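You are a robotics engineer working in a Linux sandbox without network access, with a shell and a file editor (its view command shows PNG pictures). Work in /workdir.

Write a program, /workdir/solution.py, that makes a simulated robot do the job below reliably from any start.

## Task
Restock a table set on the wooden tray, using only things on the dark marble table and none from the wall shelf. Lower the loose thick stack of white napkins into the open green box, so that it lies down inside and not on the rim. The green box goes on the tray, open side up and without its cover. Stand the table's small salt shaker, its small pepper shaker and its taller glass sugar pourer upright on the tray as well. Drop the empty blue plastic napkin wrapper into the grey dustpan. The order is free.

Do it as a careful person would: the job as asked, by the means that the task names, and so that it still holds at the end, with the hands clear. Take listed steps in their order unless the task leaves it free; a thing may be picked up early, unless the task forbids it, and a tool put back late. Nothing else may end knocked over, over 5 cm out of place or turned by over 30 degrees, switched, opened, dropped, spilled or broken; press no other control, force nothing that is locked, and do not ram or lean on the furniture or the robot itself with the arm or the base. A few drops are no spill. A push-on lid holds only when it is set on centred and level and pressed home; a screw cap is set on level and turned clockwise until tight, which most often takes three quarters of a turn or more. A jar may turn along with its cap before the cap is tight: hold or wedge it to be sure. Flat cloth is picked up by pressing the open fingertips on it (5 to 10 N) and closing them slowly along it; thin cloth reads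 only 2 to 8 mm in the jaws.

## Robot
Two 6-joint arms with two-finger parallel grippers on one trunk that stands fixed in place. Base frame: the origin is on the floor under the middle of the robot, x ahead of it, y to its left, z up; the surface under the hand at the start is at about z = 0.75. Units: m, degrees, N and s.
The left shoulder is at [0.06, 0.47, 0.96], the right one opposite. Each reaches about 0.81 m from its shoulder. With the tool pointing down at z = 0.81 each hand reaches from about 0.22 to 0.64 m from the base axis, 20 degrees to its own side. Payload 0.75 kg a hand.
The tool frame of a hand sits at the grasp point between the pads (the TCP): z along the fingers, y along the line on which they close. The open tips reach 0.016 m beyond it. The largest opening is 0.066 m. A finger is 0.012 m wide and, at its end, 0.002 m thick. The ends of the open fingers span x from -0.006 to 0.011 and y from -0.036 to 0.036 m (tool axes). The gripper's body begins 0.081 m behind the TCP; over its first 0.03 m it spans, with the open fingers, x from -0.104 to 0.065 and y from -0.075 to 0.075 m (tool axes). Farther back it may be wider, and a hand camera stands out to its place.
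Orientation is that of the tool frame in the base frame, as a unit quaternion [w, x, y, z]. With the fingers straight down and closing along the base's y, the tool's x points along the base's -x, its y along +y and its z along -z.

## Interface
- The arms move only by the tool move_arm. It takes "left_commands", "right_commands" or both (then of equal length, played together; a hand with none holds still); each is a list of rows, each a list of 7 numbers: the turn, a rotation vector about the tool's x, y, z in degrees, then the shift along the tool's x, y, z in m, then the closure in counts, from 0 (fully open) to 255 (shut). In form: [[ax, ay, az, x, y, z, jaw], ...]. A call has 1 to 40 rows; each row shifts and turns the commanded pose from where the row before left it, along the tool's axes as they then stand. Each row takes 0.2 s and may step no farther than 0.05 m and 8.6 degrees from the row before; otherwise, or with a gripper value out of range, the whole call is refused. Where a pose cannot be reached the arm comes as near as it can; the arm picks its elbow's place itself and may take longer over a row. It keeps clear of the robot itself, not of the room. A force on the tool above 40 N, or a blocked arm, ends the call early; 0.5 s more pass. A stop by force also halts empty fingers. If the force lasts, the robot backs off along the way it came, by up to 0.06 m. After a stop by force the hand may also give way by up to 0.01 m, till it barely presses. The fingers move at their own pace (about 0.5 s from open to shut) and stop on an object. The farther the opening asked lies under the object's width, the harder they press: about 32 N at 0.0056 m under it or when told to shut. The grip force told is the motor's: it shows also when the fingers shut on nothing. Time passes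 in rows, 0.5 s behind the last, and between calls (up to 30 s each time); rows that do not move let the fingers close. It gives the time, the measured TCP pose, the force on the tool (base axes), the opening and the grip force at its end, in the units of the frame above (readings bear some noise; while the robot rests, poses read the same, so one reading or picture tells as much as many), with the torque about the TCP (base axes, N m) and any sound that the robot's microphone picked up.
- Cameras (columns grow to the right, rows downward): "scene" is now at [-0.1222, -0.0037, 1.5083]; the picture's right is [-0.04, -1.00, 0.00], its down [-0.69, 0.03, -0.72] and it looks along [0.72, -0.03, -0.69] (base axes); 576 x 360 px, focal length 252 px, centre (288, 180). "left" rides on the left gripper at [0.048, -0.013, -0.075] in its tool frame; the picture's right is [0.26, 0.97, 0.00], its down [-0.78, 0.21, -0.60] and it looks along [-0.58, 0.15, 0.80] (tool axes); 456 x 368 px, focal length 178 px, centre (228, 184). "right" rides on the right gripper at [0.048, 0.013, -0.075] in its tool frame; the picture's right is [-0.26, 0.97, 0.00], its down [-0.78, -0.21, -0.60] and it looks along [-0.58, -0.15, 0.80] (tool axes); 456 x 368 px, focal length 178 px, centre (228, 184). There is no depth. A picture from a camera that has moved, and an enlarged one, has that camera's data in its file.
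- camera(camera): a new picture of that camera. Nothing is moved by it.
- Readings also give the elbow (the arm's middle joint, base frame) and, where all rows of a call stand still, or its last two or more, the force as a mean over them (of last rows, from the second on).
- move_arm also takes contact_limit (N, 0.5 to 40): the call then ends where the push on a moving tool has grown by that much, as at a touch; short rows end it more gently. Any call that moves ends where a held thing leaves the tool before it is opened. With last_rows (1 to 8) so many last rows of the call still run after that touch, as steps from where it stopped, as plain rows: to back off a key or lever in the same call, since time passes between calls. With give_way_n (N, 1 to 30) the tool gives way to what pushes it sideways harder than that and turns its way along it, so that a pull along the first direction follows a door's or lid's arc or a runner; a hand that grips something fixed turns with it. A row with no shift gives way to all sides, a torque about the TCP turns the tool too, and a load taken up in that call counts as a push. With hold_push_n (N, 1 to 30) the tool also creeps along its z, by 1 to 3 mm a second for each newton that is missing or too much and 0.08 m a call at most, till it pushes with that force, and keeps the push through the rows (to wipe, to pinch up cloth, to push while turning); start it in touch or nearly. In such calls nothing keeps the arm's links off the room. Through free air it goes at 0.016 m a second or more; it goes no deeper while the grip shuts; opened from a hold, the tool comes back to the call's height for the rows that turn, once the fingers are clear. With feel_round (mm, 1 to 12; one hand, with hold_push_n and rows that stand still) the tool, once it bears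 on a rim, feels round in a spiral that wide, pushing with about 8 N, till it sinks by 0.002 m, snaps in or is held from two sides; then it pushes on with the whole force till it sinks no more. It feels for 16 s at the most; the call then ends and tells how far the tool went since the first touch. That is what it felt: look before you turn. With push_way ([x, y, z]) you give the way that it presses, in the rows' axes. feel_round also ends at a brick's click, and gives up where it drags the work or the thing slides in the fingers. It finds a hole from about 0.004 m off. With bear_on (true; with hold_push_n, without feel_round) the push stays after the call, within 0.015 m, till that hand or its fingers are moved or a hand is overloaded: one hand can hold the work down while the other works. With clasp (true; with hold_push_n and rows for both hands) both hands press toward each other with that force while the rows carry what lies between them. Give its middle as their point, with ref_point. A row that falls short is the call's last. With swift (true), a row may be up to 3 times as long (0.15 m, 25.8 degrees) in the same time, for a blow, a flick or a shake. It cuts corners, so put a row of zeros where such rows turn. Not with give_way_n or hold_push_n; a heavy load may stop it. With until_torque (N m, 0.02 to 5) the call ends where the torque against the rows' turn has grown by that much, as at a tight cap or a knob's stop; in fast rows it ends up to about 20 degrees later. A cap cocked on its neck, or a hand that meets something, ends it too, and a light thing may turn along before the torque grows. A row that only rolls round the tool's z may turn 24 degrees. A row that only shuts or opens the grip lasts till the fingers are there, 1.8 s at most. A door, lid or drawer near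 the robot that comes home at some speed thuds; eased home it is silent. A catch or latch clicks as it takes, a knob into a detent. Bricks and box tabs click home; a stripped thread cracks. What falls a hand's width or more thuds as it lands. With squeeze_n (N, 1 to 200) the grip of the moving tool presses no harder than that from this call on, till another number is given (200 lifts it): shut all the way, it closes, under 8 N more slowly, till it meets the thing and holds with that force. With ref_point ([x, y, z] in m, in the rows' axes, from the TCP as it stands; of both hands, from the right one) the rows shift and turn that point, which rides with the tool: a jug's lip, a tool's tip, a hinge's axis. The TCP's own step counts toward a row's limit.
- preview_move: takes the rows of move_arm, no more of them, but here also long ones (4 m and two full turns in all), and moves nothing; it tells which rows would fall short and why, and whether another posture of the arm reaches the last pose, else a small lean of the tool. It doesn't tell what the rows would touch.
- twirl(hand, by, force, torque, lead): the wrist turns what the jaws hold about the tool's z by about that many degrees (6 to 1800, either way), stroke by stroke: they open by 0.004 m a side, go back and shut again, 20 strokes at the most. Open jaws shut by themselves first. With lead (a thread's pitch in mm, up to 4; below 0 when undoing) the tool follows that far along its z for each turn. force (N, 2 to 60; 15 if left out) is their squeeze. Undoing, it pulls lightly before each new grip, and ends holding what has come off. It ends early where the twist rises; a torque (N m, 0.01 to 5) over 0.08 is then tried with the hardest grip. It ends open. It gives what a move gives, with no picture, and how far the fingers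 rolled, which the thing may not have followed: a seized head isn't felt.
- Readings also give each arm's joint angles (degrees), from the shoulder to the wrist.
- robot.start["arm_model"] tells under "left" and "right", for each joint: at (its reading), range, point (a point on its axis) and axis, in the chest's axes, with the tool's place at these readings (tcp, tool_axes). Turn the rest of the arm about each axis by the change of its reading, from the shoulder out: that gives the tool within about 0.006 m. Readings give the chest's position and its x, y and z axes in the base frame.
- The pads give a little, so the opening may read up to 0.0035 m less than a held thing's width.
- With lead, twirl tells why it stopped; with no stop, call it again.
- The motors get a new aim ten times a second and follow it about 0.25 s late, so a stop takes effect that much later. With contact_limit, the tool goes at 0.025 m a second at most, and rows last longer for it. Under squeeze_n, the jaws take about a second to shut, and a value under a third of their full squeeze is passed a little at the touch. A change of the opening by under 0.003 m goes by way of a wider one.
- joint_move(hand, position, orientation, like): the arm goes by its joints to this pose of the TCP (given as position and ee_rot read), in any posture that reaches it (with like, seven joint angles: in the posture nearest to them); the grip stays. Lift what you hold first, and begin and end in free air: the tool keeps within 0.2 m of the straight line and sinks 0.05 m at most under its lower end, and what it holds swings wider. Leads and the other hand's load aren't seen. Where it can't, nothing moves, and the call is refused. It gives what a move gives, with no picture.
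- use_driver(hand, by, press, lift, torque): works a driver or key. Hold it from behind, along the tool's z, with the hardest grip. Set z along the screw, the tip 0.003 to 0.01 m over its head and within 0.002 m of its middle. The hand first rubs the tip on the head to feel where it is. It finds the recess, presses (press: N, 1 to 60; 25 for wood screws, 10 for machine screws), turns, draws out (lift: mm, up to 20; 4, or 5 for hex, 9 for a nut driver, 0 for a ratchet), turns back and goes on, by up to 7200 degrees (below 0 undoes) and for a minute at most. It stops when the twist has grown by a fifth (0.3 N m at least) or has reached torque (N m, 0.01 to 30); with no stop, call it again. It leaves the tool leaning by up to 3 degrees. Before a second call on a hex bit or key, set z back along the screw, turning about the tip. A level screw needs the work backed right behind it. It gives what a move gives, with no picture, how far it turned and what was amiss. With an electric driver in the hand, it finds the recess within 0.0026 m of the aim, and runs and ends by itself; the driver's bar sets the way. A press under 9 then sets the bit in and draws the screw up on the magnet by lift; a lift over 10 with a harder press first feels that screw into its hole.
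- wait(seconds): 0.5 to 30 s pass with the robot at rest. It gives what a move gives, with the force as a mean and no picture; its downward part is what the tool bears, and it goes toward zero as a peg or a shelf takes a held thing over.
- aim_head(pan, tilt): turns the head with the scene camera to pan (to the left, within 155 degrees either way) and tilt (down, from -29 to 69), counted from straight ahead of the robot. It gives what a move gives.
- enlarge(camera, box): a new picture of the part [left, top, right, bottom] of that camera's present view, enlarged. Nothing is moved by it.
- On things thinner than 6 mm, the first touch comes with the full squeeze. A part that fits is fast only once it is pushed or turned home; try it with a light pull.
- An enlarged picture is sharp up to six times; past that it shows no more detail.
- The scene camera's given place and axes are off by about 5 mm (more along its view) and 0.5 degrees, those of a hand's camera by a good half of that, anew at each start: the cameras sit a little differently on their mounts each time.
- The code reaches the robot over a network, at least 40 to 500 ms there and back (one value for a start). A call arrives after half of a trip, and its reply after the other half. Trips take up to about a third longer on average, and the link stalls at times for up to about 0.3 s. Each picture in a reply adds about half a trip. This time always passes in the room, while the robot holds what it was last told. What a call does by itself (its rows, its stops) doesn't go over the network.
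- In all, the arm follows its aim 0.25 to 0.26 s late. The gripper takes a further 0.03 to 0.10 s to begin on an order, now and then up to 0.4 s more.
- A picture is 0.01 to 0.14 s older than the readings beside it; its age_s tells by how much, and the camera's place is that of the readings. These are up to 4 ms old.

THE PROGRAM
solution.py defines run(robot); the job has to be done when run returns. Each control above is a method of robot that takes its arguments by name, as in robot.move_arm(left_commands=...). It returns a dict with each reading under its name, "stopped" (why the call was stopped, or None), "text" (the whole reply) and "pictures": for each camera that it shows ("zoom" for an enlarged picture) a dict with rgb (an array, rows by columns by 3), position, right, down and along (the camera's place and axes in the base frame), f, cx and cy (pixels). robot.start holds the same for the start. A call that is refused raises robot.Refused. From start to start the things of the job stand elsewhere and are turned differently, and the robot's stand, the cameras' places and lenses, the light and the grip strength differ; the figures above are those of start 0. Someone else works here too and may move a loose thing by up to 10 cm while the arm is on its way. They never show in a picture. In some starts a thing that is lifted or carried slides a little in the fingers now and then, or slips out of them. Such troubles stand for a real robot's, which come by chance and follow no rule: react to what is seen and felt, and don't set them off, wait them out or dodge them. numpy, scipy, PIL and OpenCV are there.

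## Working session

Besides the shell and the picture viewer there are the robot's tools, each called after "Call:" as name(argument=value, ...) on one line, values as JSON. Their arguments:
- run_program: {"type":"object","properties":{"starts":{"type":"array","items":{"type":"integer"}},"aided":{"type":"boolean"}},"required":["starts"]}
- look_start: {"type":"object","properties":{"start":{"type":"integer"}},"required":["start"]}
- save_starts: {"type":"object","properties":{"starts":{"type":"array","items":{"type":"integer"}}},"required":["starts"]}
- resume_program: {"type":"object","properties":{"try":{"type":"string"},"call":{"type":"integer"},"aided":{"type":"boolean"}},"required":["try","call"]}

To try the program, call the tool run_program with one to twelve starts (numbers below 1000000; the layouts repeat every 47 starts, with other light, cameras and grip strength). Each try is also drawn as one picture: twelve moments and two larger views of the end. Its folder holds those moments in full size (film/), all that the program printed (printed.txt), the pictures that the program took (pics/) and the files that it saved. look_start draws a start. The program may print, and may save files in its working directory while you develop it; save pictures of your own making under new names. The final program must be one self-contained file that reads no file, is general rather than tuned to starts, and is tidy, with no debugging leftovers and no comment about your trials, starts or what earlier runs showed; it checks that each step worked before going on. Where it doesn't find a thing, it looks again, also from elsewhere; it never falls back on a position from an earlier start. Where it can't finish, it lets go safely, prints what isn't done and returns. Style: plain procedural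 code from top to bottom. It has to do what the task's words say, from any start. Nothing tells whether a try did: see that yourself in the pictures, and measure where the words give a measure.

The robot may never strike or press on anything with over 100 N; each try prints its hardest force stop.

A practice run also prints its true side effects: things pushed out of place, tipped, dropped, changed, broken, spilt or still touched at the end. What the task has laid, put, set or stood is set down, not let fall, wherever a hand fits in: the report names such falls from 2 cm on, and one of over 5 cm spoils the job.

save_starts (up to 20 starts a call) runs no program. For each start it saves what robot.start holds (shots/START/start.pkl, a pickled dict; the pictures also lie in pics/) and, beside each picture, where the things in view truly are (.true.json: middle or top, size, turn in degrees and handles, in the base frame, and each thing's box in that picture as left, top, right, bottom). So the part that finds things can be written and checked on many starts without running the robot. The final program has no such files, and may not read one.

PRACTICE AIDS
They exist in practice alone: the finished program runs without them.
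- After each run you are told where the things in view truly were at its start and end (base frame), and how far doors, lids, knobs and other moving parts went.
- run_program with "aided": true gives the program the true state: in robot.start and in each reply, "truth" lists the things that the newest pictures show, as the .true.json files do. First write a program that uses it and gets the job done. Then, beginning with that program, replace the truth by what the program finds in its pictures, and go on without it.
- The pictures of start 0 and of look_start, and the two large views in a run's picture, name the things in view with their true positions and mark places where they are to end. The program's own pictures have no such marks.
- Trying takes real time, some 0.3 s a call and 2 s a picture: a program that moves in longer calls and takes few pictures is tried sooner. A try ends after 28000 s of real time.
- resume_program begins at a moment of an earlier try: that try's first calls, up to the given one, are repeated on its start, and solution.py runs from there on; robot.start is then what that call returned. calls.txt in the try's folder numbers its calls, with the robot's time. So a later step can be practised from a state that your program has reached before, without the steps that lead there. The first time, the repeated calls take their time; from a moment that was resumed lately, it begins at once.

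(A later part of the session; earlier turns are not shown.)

```bash
cd /workdir && wc -l dev/*.py && cat dev/mk.sh
```

```text
   286 dev/act.py
   486 dev/core.py
    32 dev/devlib.py
    23 dev/exp1.py
    18 dev/exp10.py
    52 dev/exp11.py
    38 dev/exp12.py
    30 dev/exp13.py
    22 dev/exp2.py
    22 dev/exp3.py
    26 dev/exp4.py
    28 dev/exp5.py
    51 dev/exp6.py
     6 dev/exp7.py
     7 dev/exp8.py
    35 dev/exp9.py
    10 dev/grid.py
    21 dev/kin.py
    69 dev/lib.py
    11 dev/mont.py
   242 dev/plan.py
    75 dev/reg.py
   208 dev/see.py
    31 dev/t_air.py
    14 dev/t_col.py
     9 dev/t_deck.py
    44 dev/t_fit.py
    17 dev/t_lag.py
    29 dev/t_lag2.py
    14 dev/t_mask.py
     9 dev/t_misc.py
    45 dev/t_mount.py
    22 dev/t_plan.py
    16 dev/t_prof.py
    20 dev/t_reg.py
    19 dev/t_see.py
    14 dev/t_top.py
    14 dev/t_tray.py
    13 dev/tab.py
    10 dev/tab2.py
     7 dev/vload.py
  2145 total
#!/bin/bash
cd /workdir; cat dev/core.py dev/see.py dev/plan.py dev/act.py dev/devlib.py "$@" > solution.py; python3 -m py_compile solution.py && echo ok
```

```bash
cd /workdir && cat dev/core.py
```

```text
import cv2
import numpy as np
from scipy.ndimage import map_coordinates
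from scipy.optimize import least_squares, minimize
from scipy.spatial.transform import Rotation

# ---------------------------------------------------------------- robot data
TABLE = 0.75
SIDE = {"left": 1, "right": -1}
MIRROR = np.diag([1.0, -1.0, 1.0])
UP = np.array([0.0, 0.0, 1.0])
SHOULDER = np.array([0.06, -0.47, 0.96])
UPPER_ARM, FOREARM, HAND, ELBOW_BEND = 0.3059, 0.30, 0.1997, np.radians(11.31)
TOOL_AHEAD = np.array([[0.0, 0, 1], [0, 1, 0], [-1, 0, 0]])
TOOL_DOWN = np.diag([-1.0, 1.0, -1.0])
FRICTION_LAG = np.radians([0.18, 0.78, 0.5, 0.15, 0.3, 0.18])
FULL_OPENING = 0.066
DECK_SHADOW = 0.224
CAMERA_AT = np.array([0.0481, -0.0128, -0.0745])
CAMERA_AXES = Rotation.from_matrix([[0.2562, 0.9666, 0.0], [-0.7756, 0.2054, -0.5968],
                                    [-0.5768, 0.1531, 0.8024]]).as_matrix()
FINGER_EDGES = np.array([[[0.0161, 0.0504, -0.02], [0.0101, 0.0372, 0.01]],
                         [[-0.0020, 0.0328, 0.0066], [-0.0153, 0.0366, -0.03]]])
# Spread of: joint zeros, sag per N m, the map's place, axes and scale, the tool's place and axes.
ERROR_SPREAD = np.r_[np.radians([2, 2, 2, 3, 2, 2.5, 0.15, 0.3, 0.6, 0.6]), 0.008, 0.008, 0.003,
                     np.radians([0.4, 0.4, 0.7]), [0.007] * 3, [0.0012] * 3, np.radians([0.4] * 3)]
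LOCAL_SPREAD = np.r_[[0.001] * 3, np.radians([0.15] * 3)]
MAP_STEP, MAP_CORNER, MAP_SHAPE = 0.0015, np.array([0.08, -0.80]), (600, 1040)

state = {}
arms = {}
things = {}


# ------------------------------------------------------------------ geometry
def rot_x(a):
    return np.array([[1, 0, 0], [0, np.cos(a), -np.sin(a)], [0, np.sin(a), np.cos(a)]])


def rot_y(a):
    return np.array([[np.cos(a), 0, np.sin(a)], [0, 1, 0], [-np.sin(a), 0, np.cos(a)]])


def rot_z(a):
    return np.array([[np.cos(a), -np.sin(a), 0], [np.sin(a), np.cos(a), 0], [0, 0, 1]])


def from_vector(v):
    return Rotation.from_rotvec(v).as_matrix()


def to_vector(R):
    return Rotation.from_matrix(R).as_rotvec()


def heading(yaw):
    return np.array([np.cos(yaw), np.sin(yaw), 0.0])


def wrap(angle, period=2 * np.pi):
    return (angle + period / 2) % period - period / 2


def pointing(yaw, lean=0.0):
    """Tool axes with the fingers down, leaning toward the heading `yaw` and closing across it."""
    return rot_z(yaw) @ rot_y(-lean) @ TOOL_DOWN


def forward(hand, q):
    """Tool pose, joint axes and joint places for six joint angles."""
    waist = rot_z(q[0])
    fore = waist @ rot_y(q[1] + q[2] - np.pi / 2)
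    rolled = fore @ rot_x(q[3])
    R = rolled @ rot_y(q[4]) @ rot_x(q[5]) @ TOOL_AHEAD
    elbow = SHOULDER + waist @ rot_y(q[1] + ELBOW_BEND) @ UP * UPPER_ARM
    wrist = elbow + fore[:, 0] * FOREARM
    p = wrist + R[:, 2] * HAND
    axes = np.array([UP, waist[:, 1], waist[:, 1], fore[:, 0], rolled[:, 1], R[:, 2]])
    places = np.array([SHOULDER, SHOULDER, elbow, wrist, wrist, wrist])
    if hand == "left":
        return MIRROR @ p, MIRROR @ R @ MIRROR, -axes @ MIRROR, places @ MIRROR
    return p, R, axes, places


def inverse(hand, p, R):
    """Joint angles, elbow up, that come nearest to a tool pose."""
    if hand == "left":
        p, R = MIRROR @ p, MIRROR @ R @ MIRROR
    w = p - HAND * R[:, 2] - SHOULDER
    d = np.linalg.norm(w)
    a = np.arccos(np.clip((UPPER_ARM**2 + d * d - FOREARM**2) / (2 * UPPER_ARM * d), -1, 1))
    b = np.arccos(np.clip((UPPER_ARM**2 + FOREARM**2 - d * d) / (2 * UPPER_ARM * FOREARM), -1, 1))
    q = [np.arctan2(w[1], w[0]), np.arctan2(np.hypot(w[0], w[1]), w[2]) - a - ELBOW_BEND, np.pi - b + ELBOW_BEND]
    M = (rot_z(q[0]) @ rot_y(q[1] + q[2] - np.pi / 2)).T @ R @ TOOL_AHEAD.T
    return np.array(q + [np.arctan2(M[1, 0], -M[2, 0]), np.arccos(np.clip(M[0, 0], -1, 1)),
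                         np.arctan2(M[0, 1], M[0, 2])])


# ------------------------------------------------- where the hands truly are
def error_basis(hand, q):
    """How each entry of ERROR_SPREAD shifts and turns the tool in this posture."""
    p, R, axes, places = forward(hand, q)
    J = np.vstack([np.cross(axes, p - places).T, axes.T])
    middles = np.array([places[1] + places[2], places[2] + places[4], places[4] + p]) / 2
    weights = np.array([8.0, 7.0, 9.0])
    torque = [np.cross(UP, middles[k:] - places[j]) @ axes[j] @ weights[k:]
              for j, k in ((1, 0), (2, 1), (3, 2), (4, 2))]
    zero = np.zeros((3, 3))
    lever = p - [0.4, 0, TABLE]
    on_map = np.block([[np.eye(3), np.cross(np.eye(3), lever * UP).T + np.outer(np.cross(UP, lever), UP), np.diag(lever)],
                       [zero, np.eye(3), zero]])
    return np.hstack([J, J[:, 1:5] * torque, on_map, np.block([[R, zero], [zero, R]])]) * ERROR_SPREAD


def error_kernel(q, basis, sightings):
    return np.hstack([basis @ other.T + np.diag(LOCAL_SPREAD**2) * np.exp(-np.sum((q - at) ** 2 * [8, 8, 8, 2, 2, 1]))
                      for at, other, _, _ in sightings])


def learn_error(hand, q, error, spread):
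    """Add a measured gap between the read and the true tool pose to the arm's error model."""
    arm = arms[hand]
    seen = arm["sightings"] = arm["sightings"][-39:] + [(q, error_basis(hand, q), error, spread)]
    K = np.vstack([error_kernel(at, basis, seen) for at, basis, _, _ in seen])
    K += np.diag(np.concatenate([s[3] for s in seen]) ** 2)
    arm["weights"] = np.linalg.solve(K, np.concatenate([s[2] for s in seen]))


def pose_error(hand, q):
    arm = arms[hand]
    if not arm["sightings"]:
        return np.zeros(6)
    return error_kernel(q, error_basis(hand, q), arm["sightings"]) @ arm["weights"]


def pose_at(hand, q):
    p, R = forward(hand, q)[:2]
    error = pose_error(hand, q)
    return p + error[:3], from_vector(error[3:]) @ R


def tool_pose(hand):
    return pose_at(hand, arms[hand]["q"])


def joints_for(hand, p, R):
    q = inverse(hand, p, R)
    for _ in range(3):
        error = pose_error(hand, q)
        q = inverse(hand, p - error[:3], from_vector(-error[3:]) @ R)
    return q


# -------------------------------------------------------------------- moving
def note(reply):
    """Keep the readings of a reply."""
    devnote(reply)  # DEV
    for hand, arm in arms.items():
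        w, x, y, z = reply[hand + "_ee_rot"]
        arm["q"] = inverse(hand, np.array(reply[hand + "_position"]), Rotation.from_quat([x, y, z, w]).as_matrix())
        arm["force"] = np.array(reply.get(hand + "_mean force", reply[hand + "_contact_force"]))
        arm["opening"] = reply[hand + "_opening"]
        arm["grip"] = reply[hand + "_grasp_force"]
    return reply["stopped"]


def jaw_counts(opening):
    return int(np.clip(round(255 * (1 - opening / FULL_OPENING)), 0, 255))


def rows_between(a, b, jaw):
    """Rows that take the commanded pose from a to b within the limits of a row."""
    turn = to_vector(a[1].T @ b[1])
    n = int(max(np.linalg.norm(b[0] - a[0]) / 0.049, np.degrees(np.linalg.norm(turn)) / 8.5)) + 1
    return [np.degrees(turn / n).tolist() + ((a[1] @ from_vector(turn * i / n)).T @ (b[0] - a[0]) / n).tolist() + [jaw]
            for i in range(n)]


def follow(hand, poses, opening=None, **options):
    """Go through a list of true tool poses, leading each joint by its friction. Returns why it stopped, if it did."""
    arm = arms[hand]
    path = [joints_for(hand, p, R) for p, R in poses]
    goal = arm["jaw"] if opening is None else jaw_counts(opening)
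    jaws = np.interp(np.arange(len(path)), [-1, min(len(path) - 1, 7)], [arm["jaw"], goal]).round().astype(int).tolist()
    for first in range(0, len(path), 18):
        last, lag, rows = arm["q"], arm["lag"], []
        commanded = forward(hand, last + lag)
        for q, jaw in zip(path[first:first + 18], jaws[first:]):
            lag = np.clip(lag + 4 * (q - last), -FRICTION_LAG, FRICTION_LAG)
            aim = forward(hand, q + lag)
            rows += rows_between(commanded, aim, jaw)
            commanded, last, arm["jaw"] = aim, q, jaw
        before = arm["q"]
        stopped = note(state["robot"].move_arm(**{hand + "_commands": rows[:40]}, **options))
        if stopped:
            arm["lag"] = np.zeros(6)
            devmove(hand, *poses[-1], stopped)  # DEV
            return stopped
        slack = np.where(np.abs(arm["q"] - before) > FRICTION_LAG, 0, last - arm["q"])
        arm["lag"] = np.clip(lag + slack, -FRICTION_LAG, FRICTION_LAG)
    devmove(hand, *poses[-1], None)  # DEV
    return None


def bearing(hand, p):
    """The heading from a shoulder to a point."""
    return np.arctan2(p[1] + SIDE[hand] * SHOULDER[1], p[0] - SHOULDER[0])


def twist(hand, p, R):
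    """How far the hand is rolled from facing away from its shoulder."""
    M = rot_z(-bearing(hand, p)) @ R @ TOOL_DOWN
    return np.arctan2(M[1, 0] - M[0, 1], M[0, 0] + M[1, 1])


def line(hand, start, end, step, bow=0.0):
    """Tool poses from one to another, straight or bowed to the left; the wrist rolls the way that it can."""
    first, last = (rot_z(-bearing(hand, p)) @ R for p, R in (start, end))
    turn = to_vector(last @ first.T)
    if abs(twist(hand, *start) - twist(hand, *end)) > np.pi:
        turn *= 1 - 2 * np.pi / np.linalg.norm(turn)
    angle = max(np.linalg.norm(turn), np.linalg.norm(to_vector(end[1] @ start[1].T)))
    way = end[0] - start[0]
    n = int(max(np.linalg.norm(way) * np.hypot(1, 3 * bow) / step, angle / min(4 * step, 0.11))) + 1
    shares = np.arange(1, n + 1) / n
    places = start[0] + np.outer(shares, way) + np.outer(np.sin(np.pi * shares), bow * np.cross(UP, way))
    return [(p, rot_z(bearing(hand, p)) @ from_vector(turn * s) @ first) for s, p in zip(shares, places)]


def move(hand, p, R=None, step=0.03, within=None, opening=None, **options):
    """Go straight to a true tool pose, and correct until the tool is `within` that distance of it."""
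    p = np.asarray(p, float)
    R = tool_pose(hand)[1] if R is None else R
    for _ in range(5):
        stopped = follow(hand, line(hand, tool_pose(hand), (p, R), step), opening, **options)
        at, axes = tool_pose(hand)
        if stopped or within is None:
            break
        if np.linalg.norm(at - p) < within and np.linalg.norm(to_vector(axes @ R.T)) < 10 * within:
            break
    return stopped


def shift(hand, by, **options):
    return move(hand, tool_pose(hand)[0] + by, **options)


def set_jaws(hand, opening, rows=2, **options):
    """Change the opening, evenly over some rows, with the arm standing still."""
    arm = arms[hand]
    counts = np.linspace(arm["jaw"], jaw_counts(opening), rows + 1)[1:]
    arm["jaw"] = jaw_counts(opening)
    commands = [[0, 0, 0, 0, 0, 0, int(c)] for c in [*counts, arm["jaw"], arm["jaw"]]]
    stopped = note(state["robot"].move_arm(**{hand + "_commands": commands}, **options))
    devmove(hand, None, None, stopped)  # DEV
    return stopped


# ------------------------------------------------------------------- cameras
def camera_axes(view):
    return np.array([view["right"], view["down"], view["along"]], float)


def placed(view, position, axes):
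    return dict(view, position=position, right=axes[0], down=axes[1], along=axes[2])


def nudged(view, by):
    return placed(view, view["position"] + by[:3], camera_axes(view) @ from_vector(by[3:]).T)


def project(view, points):
    d = (np.asarray(points, float) - view["position"]) @ camera_axes(view).T
    return np.array([view["cx"], view["cy"]]) + view["f"] * d[..., :2] / np.maximum(d[..., 2:], 1e-3)


def cast(view, pixels, z):
    """Where the rays through some pixels meet the level z."""
    flat = (np.asarray(pixels, float) - [view["cx"], view["cy"]]) / view["f"]
    rays = np.concatenate([flat, np.ones_like(flat[..., :1])], -1) @ camera_axes(view)
    return view["position"] + rays * ((z - view["position"][2]) / rays[..., 2])[..., None]


def sample(image, pixels):
    return map_coordinates(image, [pixels[..., 1] - 0.5, pixels[..., 0] - 0.5], order=1, mode="nearest")


def picture(camera):
    return devnote(state["robot"].camera(camera=camera))["pictures"][camera]


def enlarged(box):
    """A sharp picture of a part of the head camera's view."""
    return devnote(state["robot"].enlarge(camera="scene", box=[int(b) for b in box]))["pictures"]["zoom"]


def from_head(view):
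    """A head-camera picture with the camera's height put right and the robot's own deck marked as hidden."""
    view = dict(view, position=np.array(view["position"]) - UP * state.get("head error", 0))
    height, width = view["rgb"].shape[:2]
    row = project(view, [DECK_SHADOW, 0, TABLE])[1]
    return dict(view, hidden=np.broadcast_to(np.arange(height)[:, None] > row, (height, width)))


def table_view():
    """A sharp head-camera picture of the work area, put together from six enlarged ones."""
    wide = picture("scene")
    state["wide"] = wide
    height, width = wide["rgb"].shape[:2]
    corners = project(wide, [[x, y, TABLE] for x in (0.17, 0.88) for y in (-0.6, 0.68)])
    left, bottom = max(corners[:, 0].min(), 0), min(corners[:, 1].max(), height)
    w = int(np.ceil((min(corners[:, 0].max(), width) - left) / 24)) * 8
    h = w * 5 // 8
    left = min(int(left), width - 3 * w)
    tiles = [enlarged([left + i * w, int(bottom) - (j + 1) * h, left + (i + 1) * w, int(bottom) - j * h])
             for j in range(2) for i in range(3)]
    k = tiles[0]["f"] / wide["f"]
    view = dict(tiles[0], cx=wide["cx"] * k, cy=wide["cy"] * k)
    size = (int(width * k), int(height * k))
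    view["rgb"] = cv2.warpAffine(wide["rgb"], np.array([[k, 0, (k - 1) / 2], [0, k, (k - 1) / 2]]), size)
    for tile in tiles:
        offset = np.array([[1, 0, view["cx"] - tile["cx"]], [0, 1, view["cy"] - tile["cy"]]], float)
        cv2.warpAffine(tile["rgb"], offset, size, dst=view["rgb"], borderMode=cv2.BORDER_TRANSPARENT)
    return view


def close_view(point, radius=0.13):
    """An enlarged head-camera picture around a point."""
    wide = state["wide"]
    height, width = wide["rgb"].shape[:2]
    h = max(30, int(radius * wide["f"] / np.linalg.norm(point - wide["position"]) / 5) * 5)
    w = h * 8 // 5
    u, v = np.clip(project(wide, point), [w, h], [width - w, height - h]).astype(int)
    return from_head(enlarged([u - w, v - h, u + w, v + h]))


def map_points(cells, z=TABLE):
    xy = MAP_CORNER + MAP_STEP * np.asarray(cells, float)
    return np.concatenate([xy, np.full_like(xy[..., :1], z)], -1)


def top_down(view, image, z=TABLE):
    """A picture redrawn on the table's map, as if all in it lay at the level z."""
    pixels = project(view, map_points(np.moveaxis(np.indices(MAP_SHAPE), 0, -1), z))
    pixels = np.clip(pixels - 0.5, -9, 9999).astype(np.float32)
    return cv2.remap(image, pixels[..., 0], pixels[..., 1], cv2.INTER_LINEAR)


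def marble_pattern(view, hidden=None, reach=2.0):
    """The fine pattern of the bare table top on the map, where it could be seen, and its usual colour."""
    rgb = view["rgb"].astype(np.float32)
    flat = top_down(view, rgb if hidden is None else rgb * ~hidden[..., None])
    smooth = cv2.GaussianBlur(flat, (0, 0), 2)
    grey = smooth.mean(2)
    depth = (map_points(np.moveaxis(np.indices(MAP_SHAPE), 0, -1)) - view["position"]) @ view["along"]
    bare = (grey > 8) & (depth < reach)
    sure = bare & state.get("bare", np.ptp(smooth, axis=2) < 0.3 * grey)
    usual = np.median(smooth[sure], axis=0) if sure.any() else np.full(3, 80.0)
    ratio = smooth / usual
    bare &= (ratio.min(2) > 0.5) & (ratio.max(2) < 1.8) & (np.ptp(ratio, axis=2) < 0.2 * ratio.mean(2))
    bare = cv2.erode(bare.astype(np.float32), np.ones((7, 7)))

    def blur(values, sigma):
        return cv2.GaussianBlur(values * bare, (0, 0), sigma) / (cv2.GaussianBlur(bare, (0, 0), sigma) + 1e-4)

    level = np.log(flat.mean(2) + 5)
    fine = (blur(level, 1.1) - blur(level, 5)) * bare
    return np.clip(fine / (np.sqrt(blur(fine**2, 10)) + 0.006), -2.5, 2.5), bare, usual


def match_marble(view, hidden, search):
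    """Correct a hand camera's pose so that the marble it sees matches the head camera's map."""
    for radius, half in ((search, 22), (6, 16), (3, 16)):
        pattern, bare, _ = marble_pattern(view, hidden, 0.45)
        cover = cv2.blur(bare, (2 * half, 2 * half))
        m = half + radius
        seen, mapped = [], []
        for i, j in np.argwhere(cover[m:-m:12, m:-m:12] > 0.6) * 12 + m:
            score = cv2.matchTemplate(state["marble"][i - m:i + m, j - m:j + m],
                                      pattern[i - half:i + half, j - half:j + half], cv2.TM_CCORR)
            a, b = np.unravel_index(score.argmax(), score.shape)
            if score[a, b] > 0.6 * half**2 * cover[i, j] and 0 < min(a, b) and max(a, b) < 2 * radius:
                peak = [(s[2] - s[0]) / (2 * (2 * s[1] - s[0] - s[2]) + 1e-9)
                        for s in (score[a - 1:a + 2, b], score[a, b - 1:b + 2])]
                seen.append([i - 0.5, j - 0.5])
                mapped.append(np.add(seen[-1], peak) + [a - radius, b - radius])
        if len(seen) < 25:
            return None
        seen, mapped = np.array(seen), np.array(mapped)
        agree = cv2.findHomography(seen, mapped, cv2.RANSAC, 2.0 if radius == search else 1.0, maxIters=5000)[1]
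        if agree is None or agree.sum() < 20:
            return None
        agree = agree.ravel() > 0
        pixels, points = project(view, map_points(seen[agree])), map_points(mapped[agree])
        fit = least_squares(lambda x: np.r_[(cast(nudged(view, x), pixels, TABLE) - points)[:, :2].ravel() / 0.001,
                                            x[:3] / 0.02, x[3:] / 0.07], np.zeros(6), loss="soft_l1")
        view = nudged(view, fit.x)
    if agree.sum() < max(35, 0.45 * len(agree)):
        return None
    return dict(view, spread=2 * np.sqrt(np.diag(np.linalg.inv(fit.jac.T @ fit.jac))))


def nominal_mount(hand):
    """A hand camera's place and axes in the tool frame."""
    if hand == "left":
        return CAMERA_AT, CAMERA_AXES
    return MIRROR @ CAMERA_AT, np.diag([-1.0, 1, 1]) @ CAMERA_AXES @ MIRROR


def find_mount(hand, views):
    """Find how the camera sits on the hand from the outline of the open fingers."""
    camera = placed(views[0], *nominal_mount(hand))
    greys = [view["rgb"].mean(2) for view in views]
    edges = np.concatenate([FINGER_EDGES, FINGER_EDGES @ MIRROR])
    middles = np.repeat([[0.004, 0.04, -0.01], [0.004, -0.04, -0.01]], 2, axis=0)
    points = edges[:, :1] + (edges[:, 1:] - edges[:, :1]) * np.linspace(0, 1, 25)[:, None]
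    along = np.diff(project(camera, edges), axis=1)[:, 0]
    out = along[:, ::-1] * [1, -1] / np.linalg.norm(along, axis=1, keepdims=True)
    out *= np.sign(np.sum((project(camera, edges.mean(1)) - project(camera, middles)) * out, 1, keepdims=True))

    def contrast(offsets, width):
        pixels = project(camera, points - offsets[..., None, None, :])
        steps = [1 - (sample(g, pixels - width * out[:, None]) + 5) / (sample(g, pixels + width * out[:, None]) + 5)
                 for g in greys]
        return np.clip(steps, -0.1, 0.55).mean(axis=(0, -1, -2))

    grid = np.stack(np.meshgrid(*[np.arange(-0.009, 0.0091, 0.001)] * 3), -1).reshape(-1, 3)
    best = grid[contrast(grid, 1.5).argmax()]
    simplex = best + np.r_[np.zeros((1, 3)), 0.0005 * np.eye(3)]
    best = minimize(lambda x: -contrast(x, 0.8), best, method="Nelder-Mead",
                    options={"initial_simplex": simplex, "xatol": 2e-5}).x
    arms[hand]["camera_at"] = camera["position"] + best
    log("mount", hand, best * 1000, contrast(best, 0.8))  # DEV


def finger_mask(hand, view):
    """The part of a hand camera's picture that the fingers may cover."""
    camera = placed(view, arms[hand]["camera_at"], nominal_mount(hand)[1])
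    outline = np.array([[x, y, z] for xs, ys, z in (((-0.003, 0.011), (-0.001, 0.003), 0.017),
                                                    ((-0.020, 0.018), (0.002, 0.024), -0.035),
                                                    ((-0.022, 0.029), (0.002, 0.028), -0.052))
                        for x in xs for y in ys]) + [0, arms[hand]["opening"] / 2, 0]
    mask = np.zeros(view["rgb"].shape[:2], np.uint8)
    for finger in (outline, outline @ MIRROR):
        pixels = np.clip(project(camera, finger), -3000, 3000).astype(np.int32)
        cv2.fillConvexPoly(mask, cv2.convexHull(pixels), 1)
    return cv2.dilate(mask, np.ones((5, 5))) > 0


def locate(hand, view):
    """Give a hand camera's picture its true pose, and learn from it where the hand is."""
    arm = arms[hand]
    at, axes = nominal_mount(hand)
    R = Rotation.from_matrix(camera_axes(view).T @ axes).as_matrix()
    p = view["position"] - R @ at
    q = inverse(hand, p, R)
    hidden = finger_mask(hand, view)

    def on_tool():
        true_p, true_R = pose_at(hand, q)
        return placed(view, true_p + true_R @ arm["camera_at"], axes @ true_R.T)

    found = match_marble(on_tool(), hidden, 14 if len(arm["sightings"]) > 1 else 36)
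    if found is not None:
        true_R = camera_axes(found).T @ axes
        error = np.r_[found["position"] - true_R @ arm["camera_at"] - p, to_vector(true_R @ R.T)]
        surprise = error - pose_error(hand, q)
        log("locate", hand, "surprise", (surprise[:3] * 1000).round(1), np.degrees(surprise[3:]).round(1), "sd", (found["spread"][:3] * 1000).round(1))  # DEV
        if len(arm["sightings"]) < 3 or np.linalg.norm(surprise[:3]) < 0.012:
            learn_error(hand, q, error, np.hypot(found["spread"], LOCAL_SPREAD * 0.4))
    else:  # DEV
        log("locate", hand, "no match")  # DEV
    return dict(on_tool(), hidden=hidden, table=marble_pattern(on_tool(), hidden, 0.6)[2])


def hand_view(hand):
    return locate(hand, picture(hand))


def begin(robot):
    state.clear()
    things.clear()
    state["robot"] = robot
    for hand in SIDE:
        arms[hand] = {"jaw": 0, "lag": np.zeros(6), "sightings": [], "camera_at": nominal_mount(hand)[0]}
    note(robot.start)
```

```bash
cd /workdir && cat dev/see.py
```

```text
# ------------------------------------------------------------ finding things
def cuboid(length, width, low, high, ahead=0.0):
    return np.array([[ahead + x * length / 2, y * width / 2, z] for x in (-1, 1) for y in (-1, 1) for z in (low, high)])


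def ramp(values, low, high):
    return np.clip((values - low) / (high - low), 0, 1)


# Corners of each thing's outline about the middle of its foot, and the turn after which it looks the same.
BLOCKS = {
    "stack": (cuboid(0.103, 0.103, 0, 0.034), np.pi / 2),
    "box": (cuboid(0.116, 0.116, 0, 0.06), np.pi / 2),
    "cream box": (cuboid(0.119, 0.119, 0, 0.065), np.pi / 2),
    "tray": (np.r_[cuboid(0.26, 0.36, 0, 0.042), cuboid(0.08, 0.36, 0, 0.062)], np.pi),
    "dustpan": (np.r_[cuboid(0.171, 0.245, 0, 0.004, 0.0025), cuboid(0.05, 0.245, 0, 0.05, -0.058)], 2 * np.pi),
}
# Cap radius, foot and top of the cap's band, radius and top of the filling, radius of the foot, and height.
JARS = {
    "pourer": (0.027, 0.1125, 0.1245, 0.0275, 0.082, 0.034, 0.135),
    "salt": (0.0163, 0.067, 0.080, 0.0165, 0.050, 0.021, 0.088),
    "pepper": (0.0163, 0.067, 0.080, 0.0165, 0.050, 0.021, 0.088),
}
TINTS = {
    "stack": lambda r, g, b: ramp(np.minimum(r, b), 1.3, 2.1),
    "box": lambda r, g, b: ramp(g / r, 1.06, 1.2) * ramp(g / b, 0.92, 1.0),
    "cream box": lambda r, g, b: ramp(b, 1.1, 1.6) * ramp(r / b, 0.97, 1.04),
    "tray": lambda r, g, b: ramp(r / b, 1.2, 1.8),
    "dustpan": lambda r, g, b: ramp(b / r, 1.03, 1.09) * ramp(b / r, 1.4, 1.25) * ramp(g, 0.7, 1.0) * ramp(g, 2.7, 2.3),
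    "wrapper": lambda r, g, b: ramp(b / r, 1.3, 1.7),
    "yellow": lambda r, g, b: ramp(r / b, 1.5, 2.0) * ramp(r, 1.2, 1.6) * ramp(r / g, 1.0, 1.1),
}


def colours(view):
    """A picture's red, green and blue as multiples of the marble's."""
    if "colours" not in view:
        smooth = cv2.GaussianBlur(view["rgb"].astype(np.float32), (0, 0), 0.8)
        view["colours"] = np.moveaxis((smooth + 4) / (view.get("table", state["table colour"]) + 4), -1, 0).astype(np.float32)
    return view["colours"]


def tint(view, name):
    """How much each pixel has the colour of a thing, from 0 to 1."""
    if name not in view:
        view[name] = TINTS[name](*colours(view))
    return view[name]


def in_sight(view, pixels):
    height, width = view["rgb"].shape[:2]
    inside = np.all((pixels > 1) & (pixels < [width - 1, height - 1]), -1)
    if "hidden" in view:
        u, v = np.moveaxis(np.where(inside[..., None], pixels, 0).astype(int), -1, 0)
        inside &= ~view["hidden"][v, u]
    return inside


def outline(view, corners, p, R, count=90):
    """Points of a convex thing that lie on its outline in a picture, and the outward directions there."""
    pixels = project(view, p + corners @ R.T)
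    ring = cv2.convexHull(pixels.astype(np.float32), returnPoints=False)[:, 0]
    a, b = ring, np.roll(ring, -1)
    ends = np.r_[0, np.cumsum(np.linalg.norm(corners[b] - corners[a], axis=1))]
    s = (np.arange(count) + 0.5) / count * ends[-1]
    k = np.searchsorted(ends, s) - 1
    points = corners[a[k]] + (corners[b[k]] - corners[a[k]]) * ((s - ends[k]) / np.diff(ends)[k])[:, None]
    along = pixels[b[k]] - pixels[a[k]]
    return points, along[:, ::-1] * [1, -1] / np.linalg.norm(along, axis=1, keepdims=True)


def fit_outline(looks, corners, p, R, spread, reach=0.03):
    """Move a thing, within about `spread` (shift, turn), till its outline meets the edges in some tinted pictures.

    Returns its place, its axes and the share of its outline that lies on an edge."""
    def posed(x):
        return p + x[:3] * spread[:3], from_vector(x[3:] * spread[3:]) @ R

    def gaps(x):
        at, axes = posed(x)
        return np.concatenate([np.sum((project(view, at + points @ axes.T) - edge) * way, 1)
                               for view, points, edge, way in matches])

    x = np.zeros(6)
    for search in (reach, reach * 0.6, reach * 0.3, 0.006, 0.005):
        at, axes = posed(x)
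        matches, visible = [], 0
        for view, image in looks:
            points, out = outline(view, corners, at, axes)
            scale = view["f"] / np.linalg.norm(at + points @ axes.T - view["position"], axis=1, keepdims=True)
            pixels = project(view, at + points @ axes.T)
            probes = pixels[:, None] + (np.linspace(-1.3, 1.3, 53) * search * scale)[..., None] * out[:, None]
            sums = np.cumsum(sample(image, probes), 1)
            steps = (2 * sums[:, 6:-6] - sums[:, :-12] - sums[:, 12:]) / 6
            seen = in_sight(view, probes)
            steps *= seen[:, :-12] & seen[:, 6:-6] & seen[:, 12:]
            best = (steps * (1 - 0.3 * np.linspace(-1, 1, 41) ** 2)).argmax(1)
            good = steps[np.arange(len(best)), best] > 0.3
            edge = (probes[np.arange(len(best)), best + 6] + probes[np.arange(len(best)), best + 7]) / 2
            matches.append((view, points[good], edge[good], (out / scale)[good]))
            visible += max(in_sight(view, pixels).sum(), len(best) / 2)
        x = least_squares(lambda x: np.r_[gaps(x) / (search / 4), x * 0.5], x, loss="cauchy", max_nfev=15).x
    return *posed(x), np.sum(np.abs(gaps(x)) < 0.0025) / visible


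def blobs(view, image, z, width):
    """The patches of a tinted picture that are at least so wide on the map, each as its points at the level z."""
    flat = cv2.blur(top_down(view, image, z), (3, 3)) > 0.5
    disc = cv2.getStructuringElement(cv2.MORPH_ELLIPSE, (int(width / MAP_STEP) | 1,) * 2)
    count, labels = cv2.connectedComponents(cv2.morphologyEx(flat.astype(np.uint8), cv2.MORPH_OPEN, disc))
    return [map_points(np.argwhere(labels == k), z) for k in range(1, count)]


def yaw_of(R):
    return np.arctan2(R[1, 0], R[0, 0])


def fit_block(view, name, p, yaw, reach=0.03):
    """Fit the stack, box, tray or dustpan, standing at the level of p, to a picture."""
    corners, period = BLOCKS[name]
    at, R, score = fit_outline([(view, tint(view, name))], corners, p, rot_z(yaw),
                               np.array([0.1, 0.1, view.get("depth spread", 0.001), 0, 0, 1]), reach)
    return {"p": cast(view, project(view, at), p[2]), "yaw": wrap(yaw_of(R), period), "score": score, "lift": at[2] - p[2]}


def find_block(view, name, z=TABLE):
    """The stack, box, tray or dustpan as it stands at the level z, or None."""
    corners, period = BLOCKS[name]
    area = np.prod(np.ptp(corners, axis=0)[:2])
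    fits = [fit_block(view, name, np.r_[patch.mean(0)[:2], z], yaw)
            for patch in blobs(view, tint(view, name), z + corners[:, 2].max() / 2, 0.03)
            if 0.3 < len(patch) * MAP_STEP**2 / area < 2.6
            for yaw in np.arange(0, period - 0.01, np.pi / 6)]
    return max((fit for fit in fits if fit["score"] > 0.5), key=lambda fit: fit["score"], default=None)


def find_wrapper(view, z=TABLE):
    """The middle of the wrapper, and the heading from its blue end to its yellow-edged mouth."""
    level = z + 0.014
    patches = blobs(view, tint(view, "wrapper"), level, 0.012)
    if not patches:
        return None
    middle = max(patches, key=len).mean(0)
    blue = np.concatenate([patch for patch in patches if np.linalg.norm(patch.mean(0) - middle) < 0.13])
    if len(blue) * MAP_STEP**2 < 0.003:
        return None
    yellow = map_points(np.argwhere(top_down(view, tint(view, "yellow"), level) > 0.5))
    yellow = yellow[np.linalg.norm((yellow - blue.mean(0))[:, :2], axis=1) < 0.15]
    moments = cv2.moments(cv2.convexHull(np.r_[blue, yellow][:, :2].astype(np.float32)))
    p = np.array([moments["m10"] / moments["m00"], moments["m01"] / moments["m00"], z])
    return {"p": p, "yaw": np.arctan2(*(p - blue.mean(0))[1::-1]), "score": 1}


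def jar_score(view, name, places, gap):
    """How well a shaker or the pourer, standing at each of some places, explains a picture."""
    cap, low, high, fill, level, _, _ = JARS[name]
    away = (places - view["position"]) * [1, 1, 0]
    away /= np.linalg.norm(away, axis=1, keepdims=True)
    across = np.cross(UP, away)
    if "light" not in view:
        view["light"] = np.log(colours(view).mean(0))

    def light(radius, degrees, z):
        radius, angle, z = np.broadcast_arrays(radius, np.radians(degrees), z)
        points = places[:, None] + (radius * np.cos(angle))[:, None] * away[:, None] \
            + (radius * np.sin(angle))[:, None] * across[:, None] + z[:, None] * UP
        pixels = project(view, points)
        return sample(view["light"], pixels), in_sight(view, pixels)

    def step(inner, outer):
        return np.clip((inner[0] - outer[0]) / 0.3, -1, 1) * inner[1] * outer[1]

    far, near = np.linspace(-90, 90, 13), np.linspace(110, 250, 9)
    sides, heights = np.repeat([95, -95], 5), np.tile(np.linspace(0.008, level - 0.008, 5), 2)
    sign = -1 if name == "pepper" else 1
    rim = np.abs(step(light(cap - gap, far, high), light(cap + gap, far, high))).mean(1)
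    band = step(light(cap - 0.004, near, high + 0.002), light(cap, near, (low + high) / 2)).mean(1)
    under = np.abs(step(light(cap - gap, near, low), light(cap + gap, near, low))).mean(1)
    flanks = sign * step(light(fill - gap, sides, heights), light(fill + gap, sides, heights)).mean(1)
    foot = step(light(fill - gap, near, 0.006), light(fill + gap, near, 0.006)).mean(1)
    top, seen = light(cap * 0.55, np.arange(0, 360, 45), high + 0.005)
    body, body_seen = light(fill, np.repeat([140, 180, 220], 3), np.tile([0.25, 0.55, 0.85], 3) * level)
    shine = (ramp(top, 0.1, 0.5) * ramp(top, 1.2, 0.9) * seen).mean(1)
    filling = ramp(sign * body, 0, 0.3) * ramp(body, 1.0, 0.8)
    parts = np.array([rim, band, under, flanks, foot, shine, (filling * body_seen).mean(1)])
    if len(places) == 1:  # DEV
        return parts[:, 0]  # DEV
    return np.array([2, 1, 1, 1.5, 0.5, 2, 2]) @ parts / 10


def find_jar(view, name, low, high, z=TABLE):
    """The likeliest place of a shaker or the pourer between two corners of the table."""
    def grid(low, high, step):
        xy = np.mgrid[low[0]:high[0]:step, low[1]:high[1]:step].reshape(2, -1).T
        return np.c_[xy, np.full(len(xy), z)]

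    places = grid(low, high, 0.004)
    scores = jar_score(view, name, places, 0.003)
    found = []
    for _ in range(3):
        p = places[scores.argmax()]
        scores[np.linalg.norm(places - p, axis=1) < 0.02] = 0
        fine = grid(p - 0.005, p + 0.005, 0.0005)
        close = jar_score(view, name, fine, 0.0015)
        found.append({"p": fine[close.argmax()], "yaw": 0, "score": close.max()})
    return sorted(found, key=lambda f: -f["score"])
```

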